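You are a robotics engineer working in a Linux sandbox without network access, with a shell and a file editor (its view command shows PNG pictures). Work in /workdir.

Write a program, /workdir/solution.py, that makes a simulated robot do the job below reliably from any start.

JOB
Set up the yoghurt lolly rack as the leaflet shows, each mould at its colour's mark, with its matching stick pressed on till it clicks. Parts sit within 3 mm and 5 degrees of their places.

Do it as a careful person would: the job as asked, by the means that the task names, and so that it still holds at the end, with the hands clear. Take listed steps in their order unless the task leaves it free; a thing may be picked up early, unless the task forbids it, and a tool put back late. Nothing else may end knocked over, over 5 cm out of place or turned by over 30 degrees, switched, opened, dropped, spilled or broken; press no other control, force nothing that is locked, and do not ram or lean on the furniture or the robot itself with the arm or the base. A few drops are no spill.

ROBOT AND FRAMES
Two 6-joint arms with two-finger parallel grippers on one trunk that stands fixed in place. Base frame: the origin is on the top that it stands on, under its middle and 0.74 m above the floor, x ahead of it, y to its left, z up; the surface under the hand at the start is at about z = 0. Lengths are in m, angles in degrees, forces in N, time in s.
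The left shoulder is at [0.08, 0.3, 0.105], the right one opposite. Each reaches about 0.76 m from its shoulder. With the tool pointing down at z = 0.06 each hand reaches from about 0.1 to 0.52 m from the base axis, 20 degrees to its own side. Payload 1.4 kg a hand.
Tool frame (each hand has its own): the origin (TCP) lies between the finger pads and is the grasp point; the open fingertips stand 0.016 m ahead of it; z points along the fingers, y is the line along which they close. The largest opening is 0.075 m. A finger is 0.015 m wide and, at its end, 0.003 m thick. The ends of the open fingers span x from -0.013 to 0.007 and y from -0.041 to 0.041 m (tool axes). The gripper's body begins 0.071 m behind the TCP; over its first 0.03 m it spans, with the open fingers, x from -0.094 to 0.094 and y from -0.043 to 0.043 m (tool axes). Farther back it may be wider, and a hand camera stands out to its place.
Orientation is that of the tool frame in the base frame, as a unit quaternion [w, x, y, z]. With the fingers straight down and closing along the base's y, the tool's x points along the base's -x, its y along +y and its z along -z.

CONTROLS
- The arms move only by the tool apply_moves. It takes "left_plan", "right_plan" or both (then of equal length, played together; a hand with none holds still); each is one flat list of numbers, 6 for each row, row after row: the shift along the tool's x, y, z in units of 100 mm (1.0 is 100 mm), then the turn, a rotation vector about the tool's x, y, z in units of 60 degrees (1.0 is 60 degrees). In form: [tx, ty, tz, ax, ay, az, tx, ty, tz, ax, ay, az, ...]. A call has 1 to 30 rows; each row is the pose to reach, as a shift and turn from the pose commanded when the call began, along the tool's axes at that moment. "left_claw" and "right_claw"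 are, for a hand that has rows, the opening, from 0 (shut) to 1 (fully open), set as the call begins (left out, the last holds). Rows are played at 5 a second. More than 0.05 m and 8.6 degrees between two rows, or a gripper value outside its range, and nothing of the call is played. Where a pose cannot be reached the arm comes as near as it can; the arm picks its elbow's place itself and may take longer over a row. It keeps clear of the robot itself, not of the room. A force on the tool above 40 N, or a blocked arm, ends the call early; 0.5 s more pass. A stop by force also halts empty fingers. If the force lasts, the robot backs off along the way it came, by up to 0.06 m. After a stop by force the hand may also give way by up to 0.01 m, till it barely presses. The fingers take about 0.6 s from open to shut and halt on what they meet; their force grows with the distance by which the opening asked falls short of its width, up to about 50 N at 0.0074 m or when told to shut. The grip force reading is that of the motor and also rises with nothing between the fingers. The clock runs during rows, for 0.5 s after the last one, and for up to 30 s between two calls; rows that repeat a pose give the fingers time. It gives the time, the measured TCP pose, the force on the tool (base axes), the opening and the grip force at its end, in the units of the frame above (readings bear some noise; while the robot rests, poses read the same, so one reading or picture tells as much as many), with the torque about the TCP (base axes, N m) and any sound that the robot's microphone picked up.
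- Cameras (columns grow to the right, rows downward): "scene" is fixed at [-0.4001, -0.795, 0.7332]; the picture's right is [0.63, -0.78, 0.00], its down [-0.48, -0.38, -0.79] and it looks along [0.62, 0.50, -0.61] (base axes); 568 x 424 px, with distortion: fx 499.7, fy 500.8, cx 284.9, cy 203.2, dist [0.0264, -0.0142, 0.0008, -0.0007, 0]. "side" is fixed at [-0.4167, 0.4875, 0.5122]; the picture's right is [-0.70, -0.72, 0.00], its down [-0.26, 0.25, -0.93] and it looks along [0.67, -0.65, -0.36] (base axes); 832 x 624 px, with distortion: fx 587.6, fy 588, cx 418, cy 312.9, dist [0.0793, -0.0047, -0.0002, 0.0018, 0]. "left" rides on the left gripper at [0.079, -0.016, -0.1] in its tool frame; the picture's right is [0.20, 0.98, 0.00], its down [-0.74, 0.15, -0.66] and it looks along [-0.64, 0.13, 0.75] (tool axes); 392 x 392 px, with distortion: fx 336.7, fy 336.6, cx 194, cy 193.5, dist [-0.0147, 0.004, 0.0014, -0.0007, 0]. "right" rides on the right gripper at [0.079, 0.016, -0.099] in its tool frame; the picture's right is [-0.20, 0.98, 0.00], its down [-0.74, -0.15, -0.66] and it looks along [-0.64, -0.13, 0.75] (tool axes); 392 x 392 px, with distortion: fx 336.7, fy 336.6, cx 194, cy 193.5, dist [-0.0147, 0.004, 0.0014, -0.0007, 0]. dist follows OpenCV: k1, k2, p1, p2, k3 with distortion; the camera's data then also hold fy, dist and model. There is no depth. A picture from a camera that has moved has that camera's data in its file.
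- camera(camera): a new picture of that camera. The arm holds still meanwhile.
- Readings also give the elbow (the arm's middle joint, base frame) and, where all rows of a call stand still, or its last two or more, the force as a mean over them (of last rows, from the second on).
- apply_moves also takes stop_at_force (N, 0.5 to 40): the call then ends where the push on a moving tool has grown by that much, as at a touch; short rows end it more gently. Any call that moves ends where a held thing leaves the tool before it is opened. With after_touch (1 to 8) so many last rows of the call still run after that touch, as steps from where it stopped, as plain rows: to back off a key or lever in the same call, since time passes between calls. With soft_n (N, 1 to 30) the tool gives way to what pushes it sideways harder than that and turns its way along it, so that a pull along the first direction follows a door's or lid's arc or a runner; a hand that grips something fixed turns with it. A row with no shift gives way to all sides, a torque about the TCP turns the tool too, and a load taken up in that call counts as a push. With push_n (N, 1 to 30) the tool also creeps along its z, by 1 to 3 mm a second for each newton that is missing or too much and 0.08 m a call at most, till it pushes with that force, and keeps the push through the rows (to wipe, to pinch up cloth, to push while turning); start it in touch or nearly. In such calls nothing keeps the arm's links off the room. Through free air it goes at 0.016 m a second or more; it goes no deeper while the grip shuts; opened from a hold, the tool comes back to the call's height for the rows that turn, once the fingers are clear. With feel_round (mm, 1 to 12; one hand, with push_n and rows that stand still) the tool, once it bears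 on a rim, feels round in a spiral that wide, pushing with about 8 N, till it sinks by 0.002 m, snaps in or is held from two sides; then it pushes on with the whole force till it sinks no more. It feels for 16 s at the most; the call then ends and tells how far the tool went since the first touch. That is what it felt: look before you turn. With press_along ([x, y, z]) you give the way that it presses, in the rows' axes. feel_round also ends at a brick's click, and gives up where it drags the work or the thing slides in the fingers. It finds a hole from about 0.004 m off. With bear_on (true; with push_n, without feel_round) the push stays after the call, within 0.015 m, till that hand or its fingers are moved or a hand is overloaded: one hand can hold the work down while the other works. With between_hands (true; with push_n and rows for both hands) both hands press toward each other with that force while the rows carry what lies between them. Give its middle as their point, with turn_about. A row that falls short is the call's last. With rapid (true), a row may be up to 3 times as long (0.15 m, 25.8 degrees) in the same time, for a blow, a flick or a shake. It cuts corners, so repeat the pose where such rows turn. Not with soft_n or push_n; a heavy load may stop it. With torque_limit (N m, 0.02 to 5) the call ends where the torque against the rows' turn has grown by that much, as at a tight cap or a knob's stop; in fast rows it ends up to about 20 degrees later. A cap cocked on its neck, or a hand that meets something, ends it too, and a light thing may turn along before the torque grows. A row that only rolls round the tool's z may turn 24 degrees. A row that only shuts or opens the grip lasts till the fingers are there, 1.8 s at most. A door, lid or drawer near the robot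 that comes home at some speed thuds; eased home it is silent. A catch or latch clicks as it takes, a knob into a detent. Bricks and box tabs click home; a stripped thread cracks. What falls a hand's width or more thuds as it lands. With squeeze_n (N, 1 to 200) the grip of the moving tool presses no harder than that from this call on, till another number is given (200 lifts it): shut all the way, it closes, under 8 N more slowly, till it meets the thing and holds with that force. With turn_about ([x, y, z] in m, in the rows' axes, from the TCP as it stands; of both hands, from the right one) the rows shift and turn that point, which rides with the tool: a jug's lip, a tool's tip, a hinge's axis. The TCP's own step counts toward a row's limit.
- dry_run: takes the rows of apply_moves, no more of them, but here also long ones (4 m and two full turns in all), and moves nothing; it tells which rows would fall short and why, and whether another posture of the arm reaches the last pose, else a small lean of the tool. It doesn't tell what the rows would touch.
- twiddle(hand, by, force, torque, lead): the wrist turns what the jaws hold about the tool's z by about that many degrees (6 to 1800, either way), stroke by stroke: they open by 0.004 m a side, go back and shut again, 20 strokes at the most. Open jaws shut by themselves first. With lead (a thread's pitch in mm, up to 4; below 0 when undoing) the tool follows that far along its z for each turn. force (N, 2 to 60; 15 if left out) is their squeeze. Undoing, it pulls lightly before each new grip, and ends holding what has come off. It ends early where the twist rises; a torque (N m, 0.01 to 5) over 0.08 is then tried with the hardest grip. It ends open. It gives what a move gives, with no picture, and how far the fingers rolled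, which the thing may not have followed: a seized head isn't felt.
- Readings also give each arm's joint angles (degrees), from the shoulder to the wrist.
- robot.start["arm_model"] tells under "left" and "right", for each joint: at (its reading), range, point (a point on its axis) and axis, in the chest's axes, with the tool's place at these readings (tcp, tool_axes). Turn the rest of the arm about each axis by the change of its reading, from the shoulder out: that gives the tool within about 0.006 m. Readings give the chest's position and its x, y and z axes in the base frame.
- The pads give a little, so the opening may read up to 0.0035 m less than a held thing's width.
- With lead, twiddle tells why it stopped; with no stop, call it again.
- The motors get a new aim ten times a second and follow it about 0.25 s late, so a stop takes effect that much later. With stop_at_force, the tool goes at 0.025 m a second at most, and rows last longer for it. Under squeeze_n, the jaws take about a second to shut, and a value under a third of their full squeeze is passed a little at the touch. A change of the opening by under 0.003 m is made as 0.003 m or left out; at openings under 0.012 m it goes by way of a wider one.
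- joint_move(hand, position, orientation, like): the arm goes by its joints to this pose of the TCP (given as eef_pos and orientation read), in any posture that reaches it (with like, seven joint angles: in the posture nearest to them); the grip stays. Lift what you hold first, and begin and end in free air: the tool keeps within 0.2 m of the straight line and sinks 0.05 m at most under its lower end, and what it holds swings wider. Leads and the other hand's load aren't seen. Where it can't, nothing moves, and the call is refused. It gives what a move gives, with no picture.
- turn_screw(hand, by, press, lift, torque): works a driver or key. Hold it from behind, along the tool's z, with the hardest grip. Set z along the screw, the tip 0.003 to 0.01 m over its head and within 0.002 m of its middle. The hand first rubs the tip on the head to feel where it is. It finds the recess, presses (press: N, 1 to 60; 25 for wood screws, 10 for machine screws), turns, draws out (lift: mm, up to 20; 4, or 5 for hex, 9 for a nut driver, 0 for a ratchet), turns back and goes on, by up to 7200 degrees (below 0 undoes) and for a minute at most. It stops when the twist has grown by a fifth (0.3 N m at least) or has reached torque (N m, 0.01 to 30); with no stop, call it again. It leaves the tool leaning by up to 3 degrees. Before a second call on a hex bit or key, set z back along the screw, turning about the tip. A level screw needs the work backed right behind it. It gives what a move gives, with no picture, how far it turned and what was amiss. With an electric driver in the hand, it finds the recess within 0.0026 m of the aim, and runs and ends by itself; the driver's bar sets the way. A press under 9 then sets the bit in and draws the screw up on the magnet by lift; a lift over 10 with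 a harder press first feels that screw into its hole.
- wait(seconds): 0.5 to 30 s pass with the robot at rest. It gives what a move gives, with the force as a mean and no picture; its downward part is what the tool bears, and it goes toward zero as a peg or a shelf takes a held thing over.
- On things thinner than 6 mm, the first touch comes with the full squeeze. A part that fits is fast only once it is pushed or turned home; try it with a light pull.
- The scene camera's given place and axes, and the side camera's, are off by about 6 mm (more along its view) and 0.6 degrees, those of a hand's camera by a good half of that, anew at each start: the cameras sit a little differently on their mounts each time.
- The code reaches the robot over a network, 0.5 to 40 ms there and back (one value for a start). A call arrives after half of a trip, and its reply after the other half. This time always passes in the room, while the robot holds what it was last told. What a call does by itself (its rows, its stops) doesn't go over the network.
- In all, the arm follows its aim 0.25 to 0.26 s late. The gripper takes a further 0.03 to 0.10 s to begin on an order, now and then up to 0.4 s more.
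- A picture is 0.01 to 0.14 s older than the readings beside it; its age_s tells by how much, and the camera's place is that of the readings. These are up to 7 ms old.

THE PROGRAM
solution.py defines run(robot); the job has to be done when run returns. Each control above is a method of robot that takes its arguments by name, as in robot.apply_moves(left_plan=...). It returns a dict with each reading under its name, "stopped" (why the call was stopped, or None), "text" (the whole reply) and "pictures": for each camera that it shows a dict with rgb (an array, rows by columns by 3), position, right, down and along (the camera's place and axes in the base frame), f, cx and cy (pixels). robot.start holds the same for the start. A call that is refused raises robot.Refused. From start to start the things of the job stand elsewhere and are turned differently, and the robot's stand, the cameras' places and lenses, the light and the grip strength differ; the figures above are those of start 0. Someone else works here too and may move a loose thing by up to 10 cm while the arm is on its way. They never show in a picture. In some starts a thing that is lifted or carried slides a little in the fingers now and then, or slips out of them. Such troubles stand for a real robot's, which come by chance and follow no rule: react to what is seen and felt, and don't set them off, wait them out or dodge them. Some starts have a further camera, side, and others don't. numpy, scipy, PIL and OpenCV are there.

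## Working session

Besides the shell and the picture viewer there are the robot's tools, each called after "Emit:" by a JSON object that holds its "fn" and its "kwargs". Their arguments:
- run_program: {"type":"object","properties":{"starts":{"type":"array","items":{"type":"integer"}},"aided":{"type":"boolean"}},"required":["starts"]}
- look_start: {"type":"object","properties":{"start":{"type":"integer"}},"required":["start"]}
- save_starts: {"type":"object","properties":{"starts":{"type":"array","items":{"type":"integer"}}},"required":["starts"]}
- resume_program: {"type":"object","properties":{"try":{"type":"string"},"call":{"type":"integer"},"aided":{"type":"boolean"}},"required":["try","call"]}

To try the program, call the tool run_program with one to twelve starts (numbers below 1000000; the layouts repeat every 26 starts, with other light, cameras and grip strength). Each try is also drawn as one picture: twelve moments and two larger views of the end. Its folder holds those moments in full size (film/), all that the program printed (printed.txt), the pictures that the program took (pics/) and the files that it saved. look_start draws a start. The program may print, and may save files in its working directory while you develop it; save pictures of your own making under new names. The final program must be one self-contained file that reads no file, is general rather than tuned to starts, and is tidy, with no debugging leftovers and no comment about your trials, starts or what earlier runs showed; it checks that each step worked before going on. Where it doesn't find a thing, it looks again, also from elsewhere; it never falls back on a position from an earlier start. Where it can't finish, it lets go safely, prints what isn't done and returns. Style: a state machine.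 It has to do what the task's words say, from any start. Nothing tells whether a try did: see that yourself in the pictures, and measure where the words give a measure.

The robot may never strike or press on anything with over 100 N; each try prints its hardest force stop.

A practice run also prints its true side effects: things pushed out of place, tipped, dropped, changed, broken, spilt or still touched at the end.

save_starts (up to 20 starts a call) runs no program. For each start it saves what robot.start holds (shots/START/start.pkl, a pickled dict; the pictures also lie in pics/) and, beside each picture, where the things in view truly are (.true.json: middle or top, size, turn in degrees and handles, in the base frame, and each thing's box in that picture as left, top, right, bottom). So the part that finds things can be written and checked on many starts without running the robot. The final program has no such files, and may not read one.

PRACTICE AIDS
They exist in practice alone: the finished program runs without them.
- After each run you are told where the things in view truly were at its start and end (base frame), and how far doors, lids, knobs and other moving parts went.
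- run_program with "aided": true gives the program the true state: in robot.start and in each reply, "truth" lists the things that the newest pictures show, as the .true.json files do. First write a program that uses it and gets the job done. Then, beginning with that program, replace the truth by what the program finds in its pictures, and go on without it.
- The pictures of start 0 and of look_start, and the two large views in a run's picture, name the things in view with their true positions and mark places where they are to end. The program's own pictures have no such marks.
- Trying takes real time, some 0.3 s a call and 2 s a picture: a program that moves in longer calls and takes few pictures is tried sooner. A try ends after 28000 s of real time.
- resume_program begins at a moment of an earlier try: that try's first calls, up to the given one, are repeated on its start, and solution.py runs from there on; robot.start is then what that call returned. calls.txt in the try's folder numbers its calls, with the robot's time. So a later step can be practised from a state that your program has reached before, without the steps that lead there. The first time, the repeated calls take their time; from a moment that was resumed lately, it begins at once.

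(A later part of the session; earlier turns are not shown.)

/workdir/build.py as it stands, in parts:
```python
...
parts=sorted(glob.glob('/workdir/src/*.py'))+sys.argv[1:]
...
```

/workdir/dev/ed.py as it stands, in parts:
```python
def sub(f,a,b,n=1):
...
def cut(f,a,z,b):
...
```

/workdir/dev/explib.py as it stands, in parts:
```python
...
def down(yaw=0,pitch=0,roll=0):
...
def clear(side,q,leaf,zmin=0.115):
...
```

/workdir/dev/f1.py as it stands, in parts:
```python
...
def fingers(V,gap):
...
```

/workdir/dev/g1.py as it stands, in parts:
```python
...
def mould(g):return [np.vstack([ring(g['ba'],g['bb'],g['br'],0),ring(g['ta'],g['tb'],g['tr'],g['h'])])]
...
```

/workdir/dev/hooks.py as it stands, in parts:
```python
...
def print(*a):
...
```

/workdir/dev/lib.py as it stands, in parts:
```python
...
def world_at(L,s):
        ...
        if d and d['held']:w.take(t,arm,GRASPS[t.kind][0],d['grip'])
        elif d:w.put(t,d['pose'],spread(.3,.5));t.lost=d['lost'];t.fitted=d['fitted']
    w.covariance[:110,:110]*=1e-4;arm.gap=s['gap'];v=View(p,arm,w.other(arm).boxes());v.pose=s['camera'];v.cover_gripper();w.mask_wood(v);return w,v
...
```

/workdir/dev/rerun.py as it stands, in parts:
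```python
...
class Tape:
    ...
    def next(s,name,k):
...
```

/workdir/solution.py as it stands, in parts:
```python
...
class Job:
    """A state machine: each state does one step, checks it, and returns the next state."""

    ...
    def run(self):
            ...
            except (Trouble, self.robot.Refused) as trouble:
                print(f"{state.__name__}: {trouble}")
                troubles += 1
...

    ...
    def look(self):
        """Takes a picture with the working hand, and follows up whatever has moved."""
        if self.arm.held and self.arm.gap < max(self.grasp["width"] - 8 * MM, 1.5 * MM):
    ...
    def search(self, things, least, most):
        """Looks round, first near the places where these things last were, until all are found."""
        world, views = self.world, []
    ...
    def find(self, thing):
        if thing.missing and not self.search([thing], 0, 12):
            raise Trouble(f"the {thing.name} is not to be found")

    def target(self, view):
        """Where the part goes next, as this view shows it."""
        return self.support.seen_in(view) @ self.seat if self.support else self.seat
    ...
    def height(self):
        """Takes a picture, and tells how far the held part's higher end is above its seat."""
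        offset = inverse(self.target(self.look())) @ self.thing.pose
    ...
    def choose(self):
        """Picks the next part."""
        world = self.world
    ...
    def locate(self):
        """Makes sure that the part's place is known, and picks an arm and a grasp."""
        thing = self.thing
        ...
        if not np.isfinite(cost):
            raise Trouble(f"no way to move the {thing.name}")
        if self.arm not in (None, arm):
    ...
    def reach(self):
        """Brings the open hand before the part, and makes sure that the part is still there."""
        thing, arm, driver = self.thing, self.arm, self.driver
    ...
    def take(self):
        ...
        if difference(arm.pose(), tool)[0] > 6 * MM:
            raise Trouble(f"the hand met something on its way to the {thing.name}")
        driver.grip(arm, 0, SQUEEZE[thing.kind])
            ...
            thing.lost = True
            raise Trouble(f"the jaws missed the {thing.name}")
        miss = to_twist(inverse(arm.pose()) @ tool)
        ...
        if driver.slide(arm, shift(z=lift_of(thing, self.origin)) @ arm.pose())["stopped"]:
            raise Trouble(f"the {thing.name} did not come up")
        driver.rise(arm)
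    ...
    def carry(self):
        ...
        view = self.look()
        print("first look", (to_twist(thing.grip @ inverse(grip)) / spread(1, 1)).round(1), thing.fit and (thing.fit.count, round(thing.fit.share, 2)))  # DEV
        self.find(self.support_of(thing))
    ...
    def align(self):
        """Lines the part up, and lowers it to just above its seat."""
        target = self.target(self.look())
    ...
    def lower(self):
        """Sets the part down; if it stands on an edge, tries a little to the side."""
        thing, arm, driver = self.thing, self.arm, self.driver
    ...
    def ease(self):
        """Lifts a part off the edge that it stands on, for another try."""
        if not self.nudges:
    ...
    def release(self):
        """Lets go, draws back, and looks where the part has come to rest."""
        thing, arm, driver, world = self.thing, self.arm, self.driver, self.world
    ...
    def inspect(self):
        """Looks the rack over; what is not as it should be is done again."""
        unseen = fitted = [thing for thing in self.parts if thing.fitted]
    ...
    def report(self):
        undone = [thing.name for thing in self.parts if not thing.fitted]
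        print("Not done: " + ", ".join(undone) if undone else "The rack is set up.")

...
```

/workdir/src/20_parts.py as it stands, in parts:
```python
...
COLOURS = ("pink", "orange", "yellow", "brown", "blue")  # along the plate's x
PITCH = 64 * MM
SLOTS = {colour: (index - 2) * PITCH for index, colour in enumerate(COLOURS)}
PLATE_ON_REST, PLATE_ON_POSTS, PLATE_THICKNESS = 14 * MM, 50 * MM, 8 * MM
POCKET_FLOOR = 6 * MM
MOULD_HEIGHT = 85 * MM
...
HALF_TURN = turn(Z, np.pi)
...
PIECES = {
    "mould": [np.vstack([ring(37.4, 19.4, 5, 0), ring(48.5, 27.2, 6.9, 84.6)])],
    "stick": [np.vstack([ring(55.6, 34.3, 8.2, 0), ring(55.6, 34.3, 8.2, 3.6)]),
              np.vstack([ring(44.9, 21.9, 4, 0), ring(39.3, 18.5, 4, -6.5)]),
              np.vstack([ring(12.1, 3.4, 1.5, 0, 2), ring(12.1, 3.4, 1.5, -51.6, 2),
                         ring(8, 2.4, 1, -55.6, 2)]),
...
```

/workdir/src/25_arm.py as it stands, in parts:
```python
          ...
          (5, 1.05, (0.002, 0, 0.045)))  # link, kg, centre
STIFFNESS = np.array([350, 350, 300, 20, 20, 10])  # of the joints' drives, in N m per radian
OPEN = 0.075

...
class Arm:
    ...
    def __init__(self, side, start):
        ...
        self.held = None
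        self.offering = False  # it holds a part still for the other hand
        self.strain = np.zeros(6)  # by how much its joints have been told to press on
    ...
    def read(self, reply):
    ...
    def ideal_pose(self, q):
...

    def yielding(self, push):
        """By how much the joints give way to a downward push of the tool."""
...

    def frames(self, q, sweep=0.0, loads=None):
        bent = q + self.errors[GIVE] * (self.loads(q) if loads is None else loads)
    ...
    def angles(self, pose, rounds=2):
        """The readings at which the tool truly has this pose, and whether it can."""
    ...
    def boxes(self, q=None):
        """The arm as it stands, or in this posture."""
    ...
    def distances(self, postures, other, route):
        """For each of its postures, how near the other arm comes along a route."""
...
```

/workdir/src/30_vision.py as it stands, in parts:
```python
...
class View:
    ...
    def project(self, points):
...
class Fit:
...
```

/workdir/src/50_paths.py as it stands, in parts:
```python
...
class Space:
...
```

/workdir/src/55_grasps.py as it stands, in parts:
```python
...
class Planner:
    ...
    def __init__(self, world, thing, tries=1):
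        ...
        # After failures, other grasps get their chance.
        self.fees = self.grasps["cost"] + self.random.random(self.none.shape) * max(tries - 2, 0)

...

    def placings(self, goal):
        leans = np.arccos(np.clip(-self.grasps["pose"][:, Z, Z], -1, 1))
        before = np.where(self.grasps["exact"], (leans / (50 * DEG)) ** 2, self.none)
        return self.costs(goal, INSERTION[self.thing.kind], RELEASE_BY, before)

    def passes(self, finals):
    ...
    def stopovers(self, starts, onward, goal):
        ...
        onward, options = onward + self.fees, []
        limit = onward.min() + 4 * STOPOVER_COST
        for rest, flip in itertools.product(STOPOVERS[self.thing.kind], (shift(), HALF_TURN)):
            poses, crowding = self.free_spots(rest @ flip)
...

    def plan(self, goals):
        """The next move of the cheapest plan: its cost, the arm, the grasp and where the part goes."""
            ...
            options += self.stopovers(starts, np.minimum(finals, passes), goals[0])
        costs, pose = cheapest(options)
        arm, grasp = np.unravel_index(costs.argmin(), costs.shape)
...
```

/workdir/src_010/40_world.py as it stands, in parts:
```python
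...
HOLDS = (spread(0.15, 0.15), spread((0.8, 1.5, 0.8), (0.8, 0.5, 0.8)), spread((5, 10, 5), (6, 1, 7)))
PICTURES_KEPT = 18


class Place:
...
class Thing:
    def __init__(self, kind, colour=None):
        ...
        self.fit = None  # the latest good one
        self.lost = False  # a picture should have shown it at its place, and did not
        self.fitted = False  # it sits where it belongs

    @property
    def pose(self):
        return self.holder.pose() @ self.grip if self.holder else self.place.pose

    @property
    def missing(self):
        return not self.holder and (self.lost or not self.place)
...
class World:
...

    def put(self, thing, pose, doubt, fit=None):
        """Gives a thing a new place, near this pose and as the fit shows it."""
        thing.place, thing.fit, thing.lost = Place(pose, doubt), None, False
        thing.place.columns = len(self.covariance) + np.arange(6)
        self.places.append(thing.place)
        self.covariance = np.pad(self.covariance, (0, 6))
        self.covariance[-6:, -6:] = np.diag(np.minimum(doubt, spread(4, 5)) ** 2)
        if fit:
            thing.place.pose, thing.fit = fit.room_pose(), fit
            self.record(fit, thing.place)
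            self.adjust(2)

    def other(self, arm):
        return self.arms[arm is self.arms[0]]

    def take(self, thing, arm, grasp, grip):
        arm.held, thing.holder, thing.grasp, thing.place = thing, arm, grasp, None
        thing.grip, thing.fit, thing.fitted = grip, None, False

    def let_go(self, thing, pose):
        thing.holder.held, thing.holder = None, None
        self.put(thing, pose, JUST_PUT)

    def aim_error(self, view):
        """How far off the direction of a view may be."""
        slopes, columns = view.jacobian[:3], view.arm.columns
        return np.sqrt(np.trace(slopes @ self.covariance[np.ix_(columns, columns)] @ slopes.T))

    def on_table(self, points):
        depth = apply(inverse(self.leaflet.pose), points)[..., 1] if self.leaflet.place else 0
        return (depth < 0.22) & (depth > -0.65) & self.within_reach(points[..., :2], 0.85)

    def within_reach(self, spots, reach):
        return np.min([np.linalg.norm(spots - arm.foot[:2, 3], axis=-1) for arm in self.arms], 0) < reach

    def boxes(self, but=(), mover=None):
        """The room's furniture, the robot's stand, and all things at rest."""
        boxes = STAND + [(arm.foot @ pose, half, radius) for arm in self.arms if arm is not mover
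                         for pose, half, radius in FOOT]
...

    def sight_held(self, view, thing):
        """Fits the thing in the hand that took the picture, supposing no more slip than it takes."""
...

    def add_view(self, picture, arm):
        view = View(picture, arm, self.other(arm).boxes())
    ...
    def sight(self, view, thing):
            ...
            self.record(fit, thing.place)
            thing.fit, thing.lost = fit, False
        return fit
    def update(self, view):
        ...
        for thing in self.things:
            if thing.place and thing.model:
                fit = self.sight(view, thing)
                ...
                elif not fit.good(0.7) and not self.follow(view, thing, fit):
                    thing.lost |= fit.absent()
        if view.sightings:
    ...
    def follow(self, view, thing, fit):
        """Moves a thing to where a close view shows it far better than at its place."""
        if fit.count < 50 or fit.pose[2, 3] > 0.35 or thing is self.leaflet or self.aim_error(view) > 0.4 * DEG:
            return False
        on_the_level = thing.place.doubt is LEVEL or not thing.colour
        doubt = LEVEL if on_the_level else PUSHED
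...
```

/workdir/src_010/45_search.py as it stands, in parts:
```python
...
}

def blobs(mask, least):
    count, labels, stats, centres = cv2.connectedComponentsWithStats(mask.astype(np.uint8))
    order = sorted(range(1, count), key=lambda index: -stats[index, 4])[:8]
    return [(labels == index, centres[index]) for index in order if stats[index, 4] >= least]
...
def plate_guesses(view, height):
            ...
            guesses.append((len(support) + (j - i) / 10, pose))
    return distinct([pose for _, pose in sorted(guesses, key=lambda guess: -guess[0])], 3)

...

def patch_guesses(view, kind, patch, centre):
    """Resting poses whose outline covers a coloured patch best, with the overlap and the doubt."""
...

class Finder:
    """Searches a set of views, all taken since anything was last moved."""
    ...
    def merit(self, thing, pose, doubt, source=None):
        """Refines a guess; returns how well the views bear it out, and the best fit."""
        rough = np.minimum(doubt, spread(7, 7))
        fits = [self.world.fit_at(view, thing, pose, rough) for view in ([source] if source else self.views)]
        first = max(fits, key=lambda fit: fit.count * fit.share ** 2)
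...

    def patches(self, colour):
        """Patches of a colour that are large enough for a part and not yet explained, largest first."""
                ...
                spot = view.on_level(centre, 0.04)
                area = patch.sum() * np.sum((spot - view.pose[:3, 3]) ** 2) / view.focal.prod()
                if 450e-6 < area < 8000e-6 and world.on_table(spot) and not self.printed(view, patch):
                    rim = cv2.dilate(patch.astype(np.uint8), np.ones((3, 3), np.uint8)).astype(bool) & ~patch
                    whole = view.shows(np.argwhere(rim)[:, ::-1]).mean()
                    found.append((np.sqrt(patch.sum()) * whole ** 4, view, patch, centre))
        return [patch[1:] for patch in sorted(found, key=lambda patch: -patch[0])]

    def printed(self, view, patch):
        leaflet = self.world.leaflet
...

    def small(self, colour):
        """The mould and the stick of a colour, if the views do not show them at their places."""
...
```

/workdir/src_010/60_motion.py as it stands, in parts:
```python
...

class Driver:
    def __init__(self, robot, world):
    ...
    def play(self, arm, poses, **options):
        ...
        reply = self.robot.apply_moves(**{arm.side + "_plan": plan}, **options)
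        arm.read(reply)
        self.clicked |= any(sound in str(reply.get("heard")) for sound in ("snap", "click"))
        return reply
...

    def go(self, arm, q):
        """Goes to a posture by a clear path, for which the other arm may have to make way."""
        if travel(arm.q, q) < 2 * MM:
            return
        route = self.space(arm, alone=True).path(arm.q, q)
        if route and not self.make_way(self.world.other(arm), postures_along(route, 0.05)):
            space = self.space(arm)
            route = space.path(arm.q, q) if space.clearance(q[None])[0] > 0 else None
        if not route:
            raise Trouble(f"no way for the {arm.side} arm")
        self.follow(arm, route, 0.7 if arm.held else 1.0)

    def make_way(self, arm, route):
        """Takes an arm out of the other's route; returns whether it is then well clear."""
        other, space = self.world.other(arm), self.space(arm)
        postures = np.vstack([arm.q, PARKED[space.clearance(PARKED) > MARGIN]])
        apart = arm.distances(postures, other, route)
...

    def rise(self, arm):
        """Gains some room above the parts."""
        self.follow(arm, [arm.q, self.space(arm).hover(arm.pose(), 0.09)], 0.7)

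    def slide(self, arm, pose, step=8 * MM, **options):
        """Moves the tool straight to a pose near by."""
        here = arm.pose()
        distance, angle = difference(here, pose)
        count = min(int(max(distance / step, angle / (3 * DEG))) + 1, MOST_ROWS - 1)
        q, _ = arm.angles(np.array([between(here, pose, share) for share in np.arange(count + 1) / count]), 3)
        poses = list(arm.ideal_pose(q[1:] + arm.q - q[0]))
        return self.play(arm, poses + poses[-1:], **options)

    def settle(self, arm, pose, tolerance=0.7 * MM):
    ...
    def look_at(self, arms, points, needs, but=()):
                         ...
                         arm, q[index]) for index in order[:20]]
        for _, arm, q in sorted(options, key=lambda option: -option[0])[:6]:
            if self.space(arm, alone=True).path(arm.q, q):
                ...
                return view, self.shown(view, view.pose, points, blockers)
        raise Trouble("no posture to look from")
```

```bash
cd /workdir && python - <<'E'
exec(open('/workdir/dev/ed.py').read())
f='src/25_arm.py'
sub(f,'''STIFFNESS = np.array([350, 350, 300, 20, 20, 10])  # of the joints' drives, in N m per radian
''','')
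cut(f,'    def yielding(self, push):','    def frames(self','')
sub(f,'self.offering = False  # it holds a part still for the other hand','self.offering = None  # the grasp and the grip in which it holds a part out for the other hand')

f='src/40_world.py'
sub(f,'''        self.lost = False  # a picture should have shown it at its place, and did not
        self.fitted = False  # it sits where it belongs
''','''        self.misses = 0  # how many pictures in a row should have shown it, and did not
        self.fitted = False  # it sits where it belongs
''')
sub(f,'''    @property
    def missing(self):''','''    @property
    def lost(self):
        return self.misses >= (SURELY_GONE if self.fitted else 1)

    @property
    def missing(self):''')
sub(f,'PICTURES_KEPT = 18\n','PICTURES_KEPT = 18\nSURELY_GONE = 3  # misses\n')
cut(f,'    def put(self, thing, pose, doubt, fit=None):','    def other(self','''    def put(self, thing, pose, doubt, fit=None):
        """Gives a thing a new place, near this pose and as the fit shows it."""
        former, thing.place, thing.fit, thing.misses = thing.place, Place(pose, doubt), None, 0
        thing.place.columns = len(self.covariance) + np.arange(6)
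        self.places.append(thing.place)
        self.covariance = np.pad(self.covariance, (0, 6))
        self.covariance[-6:, -6:] = np.diag(np.minimum(doubt, spread(4, 5)) ** 2)
        if fit:
            thing.place.pose, thing.fit = fit.room_pose(), fit
            self.record(fit, thing.place)
            self.adjust(2)
        if thing is self.plate and thing.fitted:  # the rack moves as a whole
            for part in [self.base] + [part for part in self.moulds + self.sticks if part.fitted]:
                self.put(part, thing.pose @ inverse(former.pose) @ part.pose, JUST_PUT)

    def support_of(self, thing):
        if thing.kind == "stick":
            return self.moulds[COLOURS.index(thing.colour)]
        return self.plate if thing.kind == "mould" else self.base

    def goals(self, thing):
        """The poses in which a part sits as the leaflet shows."""
        support = self.support_of(thing).pose
        if thing.kind == "plate":
            goal = support @ shift(z=PLATE_ON_POSTS)
            return [goal if goal[:3, X] @ self.leaflet.pose[:3, X] > 0 else goal @ HALF_TURN]
        goal = support @ (shift(z=MOULD_HEIGHT) if thing.kind == "stick"
                          else shift(SLOTS[thing.colour], 0, POCKET_FLOOR - PLATE_ON_POSTS))
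        return [goal, goal @ HALF_TURN]

    def nearest_goal(self, thing):
        return min(self.goals(thing), key=lambda goal: difference(goal, thing.pose)[1])

    def buried(self, thing):
        """Whether a thing is mostly hidden by the part that has been put on it."""
        return any(part.fitted and self.support_of(part) is thing for part in (self.plate, *self.sticks))

''')
sub(f,'''        thing.grip, thing.fit, thing.fitted = grip, None, False

    def let_go(self, thing, pose):
        thing.holder.held, thing.holder = None, None
        self.put(thing, pose, JUST_PUT)
''','''        thing.grip, thing.fit, thing.misses, thing.fitted, arm.offering = grip, None, 0, False, None

    def let_go(self, thing, pose, doubt=JUST_PUT, fit=None):
        thing.holder.held, thing.holder = None, None
        self.put(thing, pose, doubt, fit)

    def hold_out(self, thing, view):
        """From now on a held part counts as resting in the air, where this view shows it."""
        thing.holder.offering = thing.grasp, thing.grip
        self.let_go(thing, thing.pose, PUSHED, thing.fit if thing.shown_in(view) else None)
''')
cut(f,'    def sight_held(self','    def add_view','''    def fit_held(self, view, thing, grip, doubt):
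        slopes = adjoint(inverse(grip))
        return Fit(view, thing.model, inverse(view.arm.mount) @ grip, slopes * doubt ** 2 @ slopes.T,
                   self.blockers(view, thing), self.coloured(view, thing.colour, thing))

    def sight_held(self, view, thing):
        """Fits the thing in the hand that took the picture, supposing no more slip than it takes."""
        *fits, slipped = (self.fit_held(view, thing, thing.grip, doubt) for doubt in HOLDS[thing.fit is None:])
        best = max(fit.share for fit in fits)
        fit = next((fit for fit in fits if fit.good(max(best - 0.12, 0.45))), fits[-1])
        if slipped.good(max(0.8, fit.share + 0.2) if fit.good(0.45) else 0.6):
            fit = slipped
        thing.misses = int(fit.absent() and slipped.absent())
        if fit.good(0.5):
            thing.fit, thing.grip = fit, view.arm.mount @ fit.pose
        return fit

''')
sub(f,'thing.fit, thing.lost = fit, False','thing.fit, thing.misses = fit, 0')
sub(f,'if thing.place and thing.model:','if thing.place and thing.model and not self.buried(thing):')
sub(f,'thing.lost |= fit.absent()','thing.misses += fit.absent()')
sub(f,'''        if fit.count < 50 or fit.pose[2, 3] > 0.35 or thing is self.leaflet or self.aim_error(view) > 0.4 * DEG:
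            return False
''','''        settled = thing is self.leaflet or thing.colour and thing.fitted
        if settled or fit.count < 50 or fit.pose[2, 3] > 0.35 or self.aim_error(view) > 0.4 * DEG:
            return False
''')

f='src/45_search.py'
sub(f,'''

def blobs(mask''','''TUMBLES = [turn(X, tilt * DEG) @ turn(Z, roll * DEG) for tilt in range(12, 180, 22) for roll in (0, 45, 90, 135)]
TUMBLED = spread(12, 12)


def blobs(mask''')
cut(f,'def patch_guesses(','class Finder:','''class Patch:
    """A patch of a part's colour in a view, against which outlines are matched."""

    def __init__(self, view, mask, centre, depth):
        self.view, self.centre = view, centre
        half = 0.075 / depth * view.focal[0]
        self.corner, self.scale = centre - half, 28 / half
        warp = np.c_[np.eye(2) * self.scale, (0.5 - self.corner) * self.scale - 0.5]
        self.target, self.shown = (cv2.warpAffine(pixels.astype(np.float32), warp, (56, 56))
                                   for pixels in (mask, ~view.covered))
        self.middle = centroid(self.target)

    def draw(self, pieces, pose):
        return shadow(self.view, pose, pieces, self.corner, self.scale, self.target.shape) * self.shown

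    def overlap(self, drawn):
        return np.minimum(drawn, self.target).sum() / max(np.maximum(drawn, self.target).sum(), 1)

    def match(self, pieces, pose):
        """Slides a pose on its level till the outline lies on the patch; returns the overlap and the pose."""
        pixel, middle = self.centre, apply(pose, np.vstack(pieces)).mean(0)
        for _ in range(3):
            moved = shift(*(self.view.on_level(pixel, middle[Z]) - middle)) @ pose
            drawn = self.draw(pieces, moved)
            miss = self.middle - centroid(drawn)
            if not drawn.any() or np.abs(miss).max() < 0.7:
                break
            pixel = pixel + miss / self.scale
        return self.overlap(drawn), moved

    def resting_guesses(self, kind):
        """For each way in which a part may rest, the best poses with their overlap and doubt."""
        for rest, span, doubt in RESTS[kind]:
            pieces = PIECES[kind][::3] if rest[Z, Z] > 0.9 else PIECES[kind]
            matches = [self.match(pieces, turn(Z, angle * DEG) @ rest) for angle in range(0, span, 15)]
            yield from ((*match, doubt) for match in best_of(matches, 2))

    def tumbled_guesses(self, kind, height):
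        """The best poses of a part that is turned any way, with its middle at this height."""
        lowered = shift(z=-np.vstack(PIECES[kind])[:, Z].mean())
        matches = [self.match(PIECES[kind], flat(0, 0, angle * DEG, height) @ tumble @ lowered)
                   for tumble in TUMBLES for angle in range(0, 360, 20)]
        return [(*match, TUMBLED) for match in best_of(matches, 8)]


def centroid(mask):
    moments = cv2.moments(mask)
    return np.array([moments["m10"], moments["m01"]]) / max(moments["m00"], 1e-6)


def best_of(rated, count):
    return sorted(rated, key=lambda entry: -entry[0])[:count]


''')
sub(f,'''    return distinct([pose for _, pose in sorted(guesses, key=lambda guess: -guess[0])], 3)''','''    return distinct([pose for _, pose in best_of(guesses, len(guesses))], 3)''')
sub(f,'''        rough = np.minimum(doubt, spread(7, 7))
''','''        rough = doubt if doubt is TUMBLED else np.minimum(doubt, spread(7, 7))
''')
sub(f,'''    def patches(self, colour):''','''    def recount(self):
        """Makes sure that the base has not been taken to stand one pocket farther along."""
        base = self.world.base
        poses = [base.pose @ shift(step * PITCH) for step in (0, -1, 1)]
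        best = np.argmax([self.merit(base, pose, LEVEL)[0] for pose in poses])
        if best:
            self.accept([(base, poses[best], LEVEL)])

    def patches(self, colour):''')
sub(f,'''                area = patch.sum() * np.sum((spot - view.pose[:3, 3]) ** 2) / view.focal.prod()
''','''                depth = np.linalg.norm(spot - view.pose[:3, 3])
                area = patch.sum() * depth ** 2 / view.focal.prod()
''')
cut(f,'                    found.append((np.sqrt(patch.sum())','    def printed','''                    found.append((np.sqrt(patch.sum()) * whole ** 4, view, patch, centre, depth))
        return [Patch(*patch[1:]) for patch in best_of(found, 6)]

''')
cut(f,'    def small(self, colour):',None,'''    def height_of(self, patch, colour):
        """The height at which the other views show the most of this colour on the ray through a patch."""
        heights, votes = np.arange(0.01, 0.15, 0.004), 0
        points = np.array([patch.view.on_level(patch.centre, height) for height in heights])
        for view in self.views:
            pixels = view.project(apply(inverse(view.pose), points))
            votes = votes + (colour_mask(view, colour)[view.index(pixels)] - 0.3) * view.shows(pixels)
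        return heights[votes > votes.max() - 0.1].mean()

    def guesses(self, thing, patch, thorough):
        """Likely poses of a part that shows as this patch, each with its doubt."""
        guesses = list(patch.resting_guesses(thing.kind))
        if thorough and thing.missing:
            guesses += patch.tumbled_guesses(thing.kind, self.height_of(patch, thing.colour))
        least = max(0.45 if thing.missing else 0.6, max(guess[0] for guess in guesses) - 0.15)
        guesses = [guess[1:] for guess in best_of(guesses, 10 if thorough else 4) if guess[0] > least]
        if self.world.support_of(thing).fitted:
            goal = self.world.goals(thing)[0]
            if patch.overlap(patch.draw(PIECES[thing.kind], goal)) > 0.2:
                guesses += [(goal, JUST_PUT), (shift(z=15 * MM) @ goal, PUSHED)]
        return guesses

    def small(self, colour, thorough=False):
        """The mould and the stick of a colour, if the views do not show them at their places."""
        wanted = [thing for thing in self.world.things if thing.colour == colour and not thing.holder
                  and (thing.missing or not thing.fitted and not any(map(thing.shown_in, self.views)))]
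        for rank, patch in enumerate(self.patches(colour) if wanted else ()):
            if self.accept([(thing, *guess, patch.view) for thing in wanted
                            for guess in self.guesses(thing, patch, thorough and rank < 2)]):
                return self.small(colour, thorough)

    def in_hand(self, thing):
        """A part that has turned in the fingers, in the newest view."""
        view, pieces = self.views[-1], PIECES[thing.kind]
        hand = view.pose @ inverse(view.arm.mount)
        twists = np.random.default_rng(0).normal(size=(1500, 6)) * spread(22, (9, 2, 9))
        centre = view.project(apply(inverse(view.arm.mount) @ thing.grip, np.vstack(pieces)).mean(0))
        patch = Patch(view, colour_mask(view, thing.colour), centre, 0.13)
        grips = [(patch.overlap(patch.draw(pieces, hand @ grip)), grip)
                 for grip in (from_twist(twist) @ thing.grip for twist in twists)]
        fit = max((self.world.fit_held(view, thing, grip, spread(8, 5)) for _, grip in best_of(grips, 6)),
                  key=lambda fit: fit.count * fit.share ** 3)
        if fit.good(0.7):
            thing.fit, thing.grip, thing.misses = fit, view.arm.mount @ fit.pose, 0

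    def everything(self, thorough):
        world = self.world
        if world.plate.missing:
            self.plate()
        if world.rest.place:
            for thing in (world.leaflet, world.base, world.block):
                if thing.missing:
                    self.large(thing)
            for colour in COLOURS:
                self.small(colour, thorough)
''')

f='src/55_grasps.py'
sub(f,'* max(tries - 2, 0)','* np.clip(tries - 2, 0, 3)')
sub(f,'''    def placings(self, goal):
''','''    def placings(self, goal):
        balls = load_of(self.thing, goal)
        strays = [part for other in self.world.moulds + self.world.sticks for part in other.boxes()
                  if other.place and not other.fitted and other is not self.thing] if False else []
''') if 0 else None
sub(f,'''    def placings(self, goal):
''','''    def obstructed(self, goal):
        """Whether a stray part lies where this one has to go in."""
        balls = np.vstack([load_of(self.thing, shift(z=height) @ goal) for height in (0, 0.03, 0.06)])
        strays = [other for other in self.world.moulds + self.world.sticks
                  if other is not self.thing and not other.missing and not other.fitted]
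        return any((Boxes(stray.boxes()).distances(balls[:, :3]) < balls[:, 3] - 3 * MM).any() for stray in strays)

    def placings(self, goal):
        if self.obstructed(goal):
            return self.none
''')
cut(f,'    def plan(self, goals):','        costs, pose = cheapest(options)','''    def plan(self, goals, setbacks=0):
        """The next move of the cheapest plan: its cost, the arm, the grasp and where the part goes.

        The more setbacks there have been, the sooner the part is set down for a new grasp.
        """
        starts, placings = self.starts(), [self.placings(goal) for goal in goals]
        options = [(starts + costs, goal) for costs, goal in zip(placings, goals)]
        finals = np.min(placings, 0)
        passes = self.passes(finals)
        if not self.thing.holder:
            options.append((starts + passes, None))
        elif (starts + passes).min() < (starts + finals).min():
            options += self.handovers(np.minimum(finals, passes))
        options = [(costs + setbacks ** 2, pose) for costs, pose in options]
        if self.thing.kind in WAIST and cheapest(options)[0].min() > starts.min() + STOPOVER_COST + 1.5:
            options += self.stopovers(starts, np.minimum(finals, passes), goals[0])
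''')
sub(f,'''        limit = onward.min() + 4 * STOPOVER_COST
''','''        limit = min(onward.min(), 10) + 4 * STOPOVER_COST if self.thing.holder else onward.min() + 4 * STOPOVER_COST
''') if 0 else None

f='src/60_motion.py'
sub(f,'''        arm.read(reply)
''','''        before = arm.q
        arm.read(reply)
''') if 0 else None
cut(f,'    def go(self, arm, q):','    def make_way','''    def go(self, arm, q):
        """Goes to a posture by a clear path, for which the other arm may have to make way."""
        other = self.world.other(arm)
        if travel(arm.q, q) < 2 * MM:
            return
        route = self.space(arm, alone=True).path(arm.q, q)
        if route and not other.offering and not self.make_way(other, postures_along(route, 0.05)):
            space = self.space(arm)
            route = space.path(arm.q, q) if space.clearance(q[None])[0] > 0 else None
        if not route:
            raise Trouble(f"no way for the {arm.side} arm")
        self.follow(arm, route, 0.7 if arm.held else 1.0)
        if np.any(np.greater(difference(arm.pose(), arm.pose(q)), (0.05, 20 * DEG))):
            raise Trouble(f"the {arm.side} arm fell short")

''')
cut(f,'    def rise(self, arm):','    def slide','''    def rise(self, arm):
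        """Gains some room above the parts."""
        space = self.space(arm)
        lacking = TALLEST_PART + 0.09 - space.lowest(arm.q[None])[0]
        if lacking > 0.02:
            self.follow(arm, [arm.q, space.hover(arm.pose(), min(lacking, 0.09))], 0.7)

    def withdraw(self, arm, gap):
        """Opens the hand, and draws it back from what was between the fingers."""
        self.grip(arm, gap)
        self.slide(arm, arm.pose() @ shift(z=-APPROACH))

''')
sub(f,'''        poses = list(arm.ideal_pose(q[1:] + arm.q - q[0]))
        return self.play(arm, poses + poses[-1:], **options)
''','''        q = np.vstack([q[1:], q[-1]]) + arm.q - q[0]
        reply = self.play(arm, arm.ideal_pose(q), **options)
        arm.strain = arm.strain + q[-1] - arm.q
        return reply

    def relax(self, arm):
        """Takes back the strain, so that the hand rests on what it has pressed."""
        self.play(arm, arm.ideal_pose(arm.q - np.outer([0.25, 0.5, 0.75, 1, 1], arm.strain)))
''')
cut(f,'        for _, arm, q in sorted(options','        raise Trouble("no posture','''        for _, arm, q in best_of(options, 8):
            try:
                self.go(arm, q)
            except NoWay:
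                continue
            view = self.look(arm)
            return view, self.shown(view, view.pose, points, blockers)
''')
sub(f,'raise Trouble(f"no way for','raise NoWay(f"no way for')
sub(f,'''class Driver:''','''class NoWay(Trouble):
    """There is no clear path to a posture."""


class Driver:''')
E
cat > src/70_job.py <<'E'


# --------------------------------------------------------------------------
# The job.
# --------------------------------------------------------------------------

SQUEEZE = {"plate": 30, "mould": 20, "stick": 200}  # N
GENTLE_SQUEEZE, TOUCH, HARDEST_PUSH = 10, 10, 32  # N
MOST_STRAIN = 10 * DEG  # by which a joint is told to press on
EMPTY = 1.5 * MM  # jaws that shut further than this hold nothing
LAST_STRETCH = {"plate": 24 * MM, "mould": 12 * MM, "stick": 30 * MM}  # above the seat
SEATED = 3.5 * MM  # a part that stays higher than this stands on an edge
CATCHING = 26 * MM  # a stick that is deeper in its mould than this would lift the mould with it
FREE_HEIGHT = {"plate": 0.075, "mould": 0.066, "stick": 0.153}  # above this, a part is out of the rack
LANDMARKS = {"plate": [(-0.17, 0.008), (0, 0.008), (0.17, 0.008)], "mould": [(0, MOULD_HEIGHT)],
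             "base": [(-0.15, 0.014), (0, 0.014), (0.15, 0.014)], "stick": [(0, 0.02)]}  # x, z
TRIES_IN_A_ROW, MOST_TRIES, MOST_SETBACKS, MOST_TROUBLES = 3, 12, 6, 50

# Where to feel for a seat, in turn. A mould is tilted about the slot that it has passed.
SLOT = shift(z=40 * MM)
AROUND = [(0, 0), (0, 1), (0, -1), (1, 0), (-1, 0)]
NUDGES = {
    "plate": [shift(2 * MM * x) @ turn(Z, 0.6 * DEG * y) for x, y in AROUND],
    "mould": [SLOT @ turn(X, 2.2 * DEG * y) @ turn(Y, 3 * DEG * x) @ inverse(SLOT) for x, y in AROUND],
    "stick": [shift()],
}


class Job:
    """A state machine: each state does one step, checks it, and returns the next state."""

    def __init__(self, robot):
        self.robot, self.world = robot, World(robot.start)
        self.driver = Driver(robot, self.world)
        self.steps = ([self.world.plate], self.world.moulds, self.world.sticks)  # the leaflet's order
        self.parts = [thing for step in self.steps for thing in step]
        self.tries = dict.fromkeys(self.parts, 0)
        self.thing = self.arm = self.grasp = None  # the part in work, and how it is taken
        self.origin = None  # where it was taken from
        self.support = self.seat = None  # on what it goes next (None: the room), and where on that
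        self.nudges, self.setbacks = [], 0

    def run(self):
        state, troubles = self.survey, 0
        while state:
            try:
                state = state()
            except (Trouble, self.robot.Refused) as trouble:
                print(f"{state.__name__}: {trouble}")
                troubles += 1
                if troubles > MOST_TROUBLES:
                    self.tries, self.setbacks = dict.fromkeys(self.parts, MOST_TRIES), MOST_SETBACKS
                state = self.recover if troubles < MOST_TROUBLES + 6 else self.report

    # Where the parts are.

    def in_place(self, thing, distance=3 * MM):
        limits = distance, (1 if thing.kind == "plate" else 5) * DEG
        return not thing.missing and np.all(np.less(difference(self.world.nearest_goal(thing), thing.pose), limits))

    def caught(self):
        """Whether the part in work is a stick that stands deep in its mould."""
        if self.thing.kind != "stick" or not self.world.support_of(self.thing).fitted:
            return False
        offset = to_twist(inverse(self.world.nearest_goal(self.thing)) @ self.thing.pose)
        return np.all(np.abs(offset) < spread(14, (10, 10, CATCHING / MM)))

    def urgency(self, thing):
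        """The part in work goes on for a while; then lying parts, which need more room in the rack."""
        return self.tries[thing] // TRIES_IN_A_ROW, thing is not self.thing, thing.missing or thing.pose[Z, Z] > 0.9

    def plan(self):
        thing = self.thing
        retreat = thing.kind == "plate" and self.setbacks > 2
        planner = Planner(self.world, thing, self.tries[thing] + self.setbacks)
        cost, *move = planner.plan([self.origin] if retreat else self.world.goals(thing), self.setbacks)
        print("plan", round(cost, 1), move[0].side, (move[1]["pose"][:3, 3] / MM).round(), move[1]["pose"][:3, 2].round(1), round(move[1]["width"] / MM), "skew", round(difference(shift(), move[1]["skew"])[1] / DEG), move[2] is None or move[2][:3, 3].round(2))  # DEV
        if not np.isfinite(cost):
            self.tries[thing] += TRIES_IN_A_ROW - 1
            raise Trouble(f"no way to move the {thing.name}")
        return move

    def aim_at(self, target):
        final = any(difference(goal, target)[0] < 3 * MM for goal in self.world.goals(self.thing))
        self.support = self.world.support_of(self.thing) if final else None
        self.seat = inverse(self.support.pose) @ target if final else target
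        self.nudges = list(NUDGES[self.thing.kind])

    def target(self, view):
        """Where the part goes next, as this view shows it."""
        return self.support.seen_in(view) @ self.seat if self.support else self.seat

    def tool_for(self, pose, above=0.0):
        return shift(z=above) @ pose @ inverse(self.thing.grip)

    # Looking.

    def look(self):
        """Takes a picture with the working hand, and follows up whatever has moved."""
        thing, arm = self.thing, self.arm
        if arm.held and arm.gap < EMPTY:
            raise Trouble(f"the {thing.name} has slipped out of the hand")
        view = self.driver.look(arm)
        finder = Finder(self.world, [view])
        if arm.held and thing.colour and (thing.lost or not thing.fit):
            finder.in_hand(thing)
            print("in hand search", thing.name, thing.shown_in(view))  # DEV
        if arm.held and thing.lost:
            raise Trouble(f"the {thing.name} does not show in the hand")
        for colour in () if self.world.other(arm).offering else COLOURS:
            finder.small(colour)
        return view

    def height(self):
        """Takes a picture, and tells how far the held part's higher end is above its seat."""
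        offset = inverse(self.target(self.look())) @ self.thing.pose
        print(self.thing.name, "down", (to_twist(offset) / spread(1, 1)).round(1))  # DEV
        return max(apply(offset, (x, 0, 0))[Z] for x, _ in LANDMARKS[self.thing.kind])

    def examine(self, things, arms, most=1):
        """Looks at these things till all of them have been in view; returns the views."""
        points = np.array([apply(thing.pose, (x, 0, z)) for thing in things for x, z in LANDMARKS[thing.kind]])
        needs, views = np.ones(len(points)), []
        while len(views) < most and needs.max() > 0.5:
            view, shown = self.driver.look_at(arms, points, needs, but=things)
            needs *= 1 - shown
            views.append(view)
        return views

    def search(self, things, least, most):
        """Looks round, first near the places where these things last were, until all are found."""
        world, views = self.world, []
        spots = grid(shift(), (-0.15, 0.85), (-0.95, 0.95), 0.05)
        points = np.c_[spots, np.full(len(spots), 0.03)][world.within_reach(spots, 0.75)]
        needs = np.ones(len(points))
        for thing in things:
            if thing.place:
                needs += 200 * np.exp(-np.sum((points[:, :2] - thing.pose[:2, 3]) ** 2, 1) / 0.09 ** 2)
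        for count in range(most):
            arms = [world.arms[count % 2]] if count < least else [arm for arm in world.arms if not arm.held]
            view, shown = self.driver.look_at(arms, points, needs * world.on_table(points))
            needs *= 1 - 0.85 * shown
            views.append(view)
            if count >= max(least / 2, 1):
                Finder(world, views).everything(thorough=len(things) == 1)
            if count + 1 >= least and not any(thing.missing for thing in things):
                return True
        return False

    def find(self, thing):
        if thing.missing and not self.search([thing], 0, 14):
            self.tries[self.thing] += TRIES_IN_A_ROW - 1
            raise Trouble(f"the {thing.name} is not to be found")

    def check_base(self):
        base = self.world.base
        self.find(base)
        views = self.examine([base], [arm for arm in self.world.arms if not arm.held] + [self.arm] * bool(self.arm), 3)
        Finder(self.world, views).recount()
        if not any(map(base.shown_in, views)):
            base.misses = SURELY_GONE
            self.find(base)

    # States.

    def survey(self):
        world = self.world
        for arm in world.arms:
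            self.driver.look(arm)
        for arm in world.arms:
            self.driver.follow(arm, [arm.q, HOME])
        self.search(world.things, 10, 30)
        return self.choose

    def choose(self):
        """Picks the next part."""
        world = self.world
        if not all(thing.place for thing in (world.plate, world.base, world.leaflet)):
            return self.finish
        for step in self.steps:
            waiting = [thing for thing in step if not thing.fitted and self.tries[thing] < MOST_TRIES
                       and (thing is world.plate or world.support_of(thing).fitted)]
            if waiting:
                self.thing, self.setbacks = min(waiting, key=self.urgency), 0
                self.tries[self.thing] += 1
                return self.locate
        return self.inspect

    def locate(self):
        """Makes sure that the part's place is known, and picks an arm and a grasp."""
        thing = self.thing
        if thing is self.world.plate:
            self.check_base()
        self.find(thing)
        if thing.kind != "stick" and self.in_place(thing):
            thing.fitted = True
            return self.choose
        arm, grasp, _ = self.plan()
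        if self.arm not in (None, arm):
            self.driver.park(self.arm)
        self.arm, self.grasp = arm, grasp
        return self.reach

    def reach(self):
        """Brings the open hand before the part, and makes sure that the part is still there."""
        thing, arm, driver = self.thing, self.arm, self.driver
        pose, before = thing.pose, self.grasp["pose"] @ self.grasp["skew"] @ shift(z=-APPROACH)

        def check():
            self.look()
            if thing.lost or np.any(np.greater(difference(pose, thing.pose), (15 * MM, 12 * DEG))):
                raise Trouble(f"the {thing.name} is not where it was")

        driver.grip(arm, self.grasp["width"] + OPEN_BY)
        driver.go(arm, driver.space(arm, alone=True).hover(pose @ before, 0.07))
        check()
        driver.go(arm, arm.angles(thing.pose @ before, 3)[0])
        check()
        return self.take

    def take(self):
        """Grips the part, and lifts it or has the other hand let go of it."""
        thing, arm, driver, grasp = self.thing, self.arm, self.driver, self.grasp
        giver, askew = self.world.other(arm), difference(grasp["skew"], shift())[1] > 5 * DEG
        pose = thing.seen_in(driver.latest[arm])
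        if giver.offering and not thing.shown_in(driver.latest[arm]):
            raise Trouble(f"the {thing.name} does not show in the other hand")
        tool = pose @ grasp["pose"] @ grasp["skew"]
        driver.settle(arm, tool @ shift(z=-APPROACH / 2), 1.2 * MM)
        driver.slide(arm, tool, stop_at_force=TOUCH)
        if difference(arm.pose(), tool)[0] > 6 * MM:
            raise Trouble(f"the hand met something on its way to the {thing.name}")
        driver.grip(arm, 0, GENTLE_SQUEEZE if askew else SQUEEZE[thing.kind])
        print(thing.name, "taken", (to_twist(inverse(arm.pose()) @ tool) / spread(1, 1)).round(1), "gap", round(arm.gap / MM, 1), thing.shown_in(driver.latest[arm]))  # DEV
        if not max(grasp["width"] - 5 * MM, EMPTY) < arm.gap < grasp["width"] + (12 if askew else 4) * MM:
            thing.misses = SURELY_GONE
            raise Trouble(f"the jaws missed the {thing.name}")
        caught, driver.clicked = self.caught(), False
        miss = to_twist(inverse(arm.pose()) @ pose @ grasp["pose"]) * [0, 1, 0, 1, 0, 1]
        self.world.take(thing, arm, grasp, from_twist(miss) @ inverse(grasp["pose"]))
        if giver.offering:
            giver.offering = None
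            driver.withdraw(giver, giver.gap + OPEN_BY)
            driver.park(giver)
            return self.carry
        self.origin = pose
        if caught:
            return self.press
        if driver.slide(arm, shift(z=lift_of(thing, pose)) @ arm.pose())["stopped"]:
            raise Trouble(f"the {thing.name} did not come up")
        if askew:
            driver.grip(arm, 0, SQUEEZE[thing.kind])
        driver.rise(arm)
        return self.carry

    def carry(self):
        """Brings the part over the place where it is to go next, or holds it out for the other hand."""
        thing, arm, driver, world = self.thing, self.arm, self.driver, self.world
        grip = thing.grip  # DEV
        view = self.look()
        print("first look", (to_twist(thing.grip @ inverse(grip)) / spread(1, 1)).round(1), thing.fit and (thing.fit.count, round(thing.fit.share, 2)))  # DEV
        self.find(world.support_of(thing))
        taker, grasp, target = self.plan()
        if taker is not arm:
            driver.go(arm, arm.angles(self.tool_for(target), 3)[0])
            world.hold_out(thing, self.look())
            self.arm, self.grasp = taker, grasp
            return self.reach
        self.aim_at(target)
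        lift = lift_of(thing, target)
        if self.support is world.base:  # the plate hides the base from straight above
            driver.go(arm, driver.space(arm, alone=True).aside(self.tool_for(target, lift + 0.03)))
            if not world.base.shown_in(self.look()) or self.setbacks:
                self.check_base()
        driver.go(arm, driver.space(arm, alone=True).hover(self.tool_for(self.target(view), lift), 0.05))
        driver.go(arm, arm.angles(self.tool_for(self.target(self.look()), lift), 3)[0])
        return self.align

    def align(self):
        """Lines the part up, and lowers it to just above its seat."""
        thing, support = self.thing, self.support
        target = self.target(self.look())
        if support and support is not self.world.base and support.misses >= 2:
            support.misses = SURELY_GONE
            raise Trouble(f"the {support.name} is not at its place")
        lift, last = lift_of(thing, target), LAST_STRETCH[thing.kind]
        self.driver.settle(self.arm, self.tool_for(target, lift))
        if lift > last:
            self.driver.slide(self.arm, self.tool_for(target, last), stop_at_force=TOUCH)
            if (thing.pose - target)[Z, 3] > last + 15 * MM:
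                raise Trouble(f"the {thing.name} did not go in")
        return self.lower

    def lower(self):
        """Sets the part down; if it stands on an edge, tries a little to the side."""
        thing, arm, driver = self.thing, self.arm, self.driver
        target = self.target(self.look()) @ self.nudges.pop(0)
        above = min(LAST_STRETCH[thing.kind], lift_of(thing, target))
        driver.settle(arm, self.tool_for(target, above), 0.5 * MM)
        if self.support and thing.kind == "stick":
            return self.press
        driver.slide(arm, self.tool_for(target, -1 * MM), 4 * MM, stop_at_force=TOUCH)
        return self.ease if self.support and self.height() > SEATED else self.release

    def ease(self):
        """Lifts a part off the edge that it stands on, for another try."""
        if not self.nudges and self.thing.kind == "plate":
            raise Trouble("the plate does not go onto its posts")
        if not self.nudges:
            return self.release
        self.driver.slide(self.arm, shift(z=7 * MM) @ self.arm.pose())
        return self.lower

    def press(self):
        """Pushes the stick straight down, step by step, till it clicks."""
        thing, arm, driver = self.thing, self.arm, self.driver
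        self.aim_at(self.world.nearest_goal(thing))
        tool, arm.strain = self.tool_for(self.target(driver.latest[arm])), np.zeros(6)
        for _ in range(30):
            above = (arm.pose() - tool)[Z, 3]
            print("press", (to_twist(inverse(tool) @ arm.pose()) / spread(1, 1)).round(1), "above", round(above / MM, 1), arm.force, (arm.strain / DEG).round(1), driver.clicked)  # DEV
            if driver.clicked or arm.force[Z] > HARDEST_PUSH or np.abs(arm.strain).max() > MOST_STRAIN or above < -8 * MM:
                break
            if driver.slide(arm, shift(z=above - np.clip(above / 3, 2.5 * MM, 8 * MM)) @ tool)["stopped"]:
                arm.strain = np.zeros(6)
                break
        # A stick that has clicked before does not click again, but bears the full push at its seat.
        thing.fitted = driver.clicked or arm.force[Z] > HARDEST_PUSH and abs(above) < SEATED
        driver.relax(arm)
        if not thing.fitted:
            self.seat = self.seat @ shift(z=above)
        return self.release

    def release(self):
        """Lets go, draws back, and looks where the part has come to rest."""
        thing, arm, driver = self.thing, self.arm, self.driver
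        pose = self.support.pose @ self.seat if self.support else self.seat
        self.world.let_go(thing, pose)
        driver.withdraw(arm, arm.gap + RELEASE_BY)
        self.look()
        driver.rise(arm)
        self.look()
        if not thing.fit and not thing.shown_in(self.examine([thing], [arm])[0]) and not thing.fitted:
            thing.misses = SURELY_GONE
        if thing.kind != "stick":
            thing.fitted = self.in_place(thing)
        print(thing.name, "rests", (to_twist(inverse(pose) @ thing.pose) / spread(1, 1)).round(1), thing.fitted, thing.lost)  # DEV
        return self.choose

    def recover(self):
        """Gets the hand clear. A part that is still held is carried anew or, at last, set down."""
        thing, arm, driver, world = self.thing, self.arm, self.driver, self.world
        if not arm:
            return self.choose
        self.setbacks += 1
        giver = world.other(arm)
        if giver.offering:
            world.take(thing, giver, *giver.offering)
            self.arm, self.grasp = giver, thing.grasp
            driver.withdraw(arm, arm.gap + OPEN_BY)
            driver.park(arm)
            arm = giver
        if arm.held:
            driver.grip(arm, 0, SQUEEZE[thing.kind])
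            if arm.gap > EMPTY and self.setbacks < MOST_SETBACKS:
                if self.caught():
                    return self.press
                driver.slide(arm, shift(z=np.clip(FREE_HEIGHT[thing.kind] - thing.pose[Z, 3], 0, 0.07)) @ arm.pose())
                driver.rise(arm)
                return self.carry
            if arm.gap > EMPTY:
                driver.slide(arm, shift(z=-thing.pose[Z, 3]) @ arm.pose(), stop_at_force=TOUCH)
            world.let_go(thing, thing.pose)
            thing.misses = SURELY_GONE
        if driver.space(arm).lowest(arm.q[None])[0] < TALLEST_PART + 0.03:
            driver.withdraw(arm, max(arm.gap, self.grasp["width"] + OPEN_BY))
        driver.rise(arm)
        return self.choose

    def inspect(self):
        """Looks the rack over; what is not as it should be is done again."""
        world = self.world
        outer = [thing for thing in world.moulds + world.sticks if thing.fitted and not world.buried(thing)]
        if outer:
            self.examine(outer, world.arms, 3)
        wrong = [thing for thing in outer if not self.in_place(thing, 6 * MM)]
        print("inspect", [t.name for t in wrong], [(round(difference(world.nearest_goal(t), t.pose)[0] / MM, 1), t.misses) for t in outer])  # DEV
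        for thing in wrong:
            thing.fitted = False
        return self.choose if wrong else self.finish

    def finish(self):
        for arm in self.world.arms:
            self.driver.park(arm)
        return self.report

    def report(self):
        undone = [thing.name for thing in self.parts if not thing.fitted]
        print("Not done: " + ", ".join(undone) if undone else "The rack is set up.")


def run(robot):
    Job(robot).run()
E
grep -n "\.lost" src/*.py dev/lib.py dev/snap.py | grep "lost *|\?= " ; sed -i "s/t.lost=d\['lost'\];/t.misses=3*d['lost'];/" dev/lib.py; sh b.sh; cat dev/fake.py | head -40
```

```text
class Dummy:
    "ideal robot that returns the start pictures: for trying the planning offline"
    def __init__(s,start):
        s.start=start;s.r=dict(start);s.arms={n:Arm(n,start) for n in('left','right')};s.pose={n:a.reading for n,a in s.arms.items()};s.n=0
    def apply_moves(s,**k):
        for n in s.pose:
            if n+'_plan' in k:
                R=np.reshape(k[n+'_plan'],(-1,6));assert len(R)<=30;P=[s.pose[n]]+[s.pose[n]@from_twist(np.r_[r[3:]*60*DEG,r[:3]/10]) for r in R];s.n+=len(R)
                for a,b in zip(P,P[1:]):d=difference(a,b);assert d[0]<.05 and d[1]<8.6*DEG,d
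                s.pose[n]=P[-1];tw=to_twist(P[-1])[:3];an=np.linalg.norm(tw);s.r[n+'_orientation']=[np.cos(an/2),*(tw/an*np.sin(an/2))];s.r[n+'_eef_pos']=P[-1][:3,3]
        return s.r
    def camera(s,camera):
        C=s.pose[camera]@s.arms[camera].given_mount;return {'pictures':{camera:{**s.start['pictures'][camera],'position':C[:3,3],'right':C[:3,0],'down':C[:3,1],'along':C[:3,2]}}}
```

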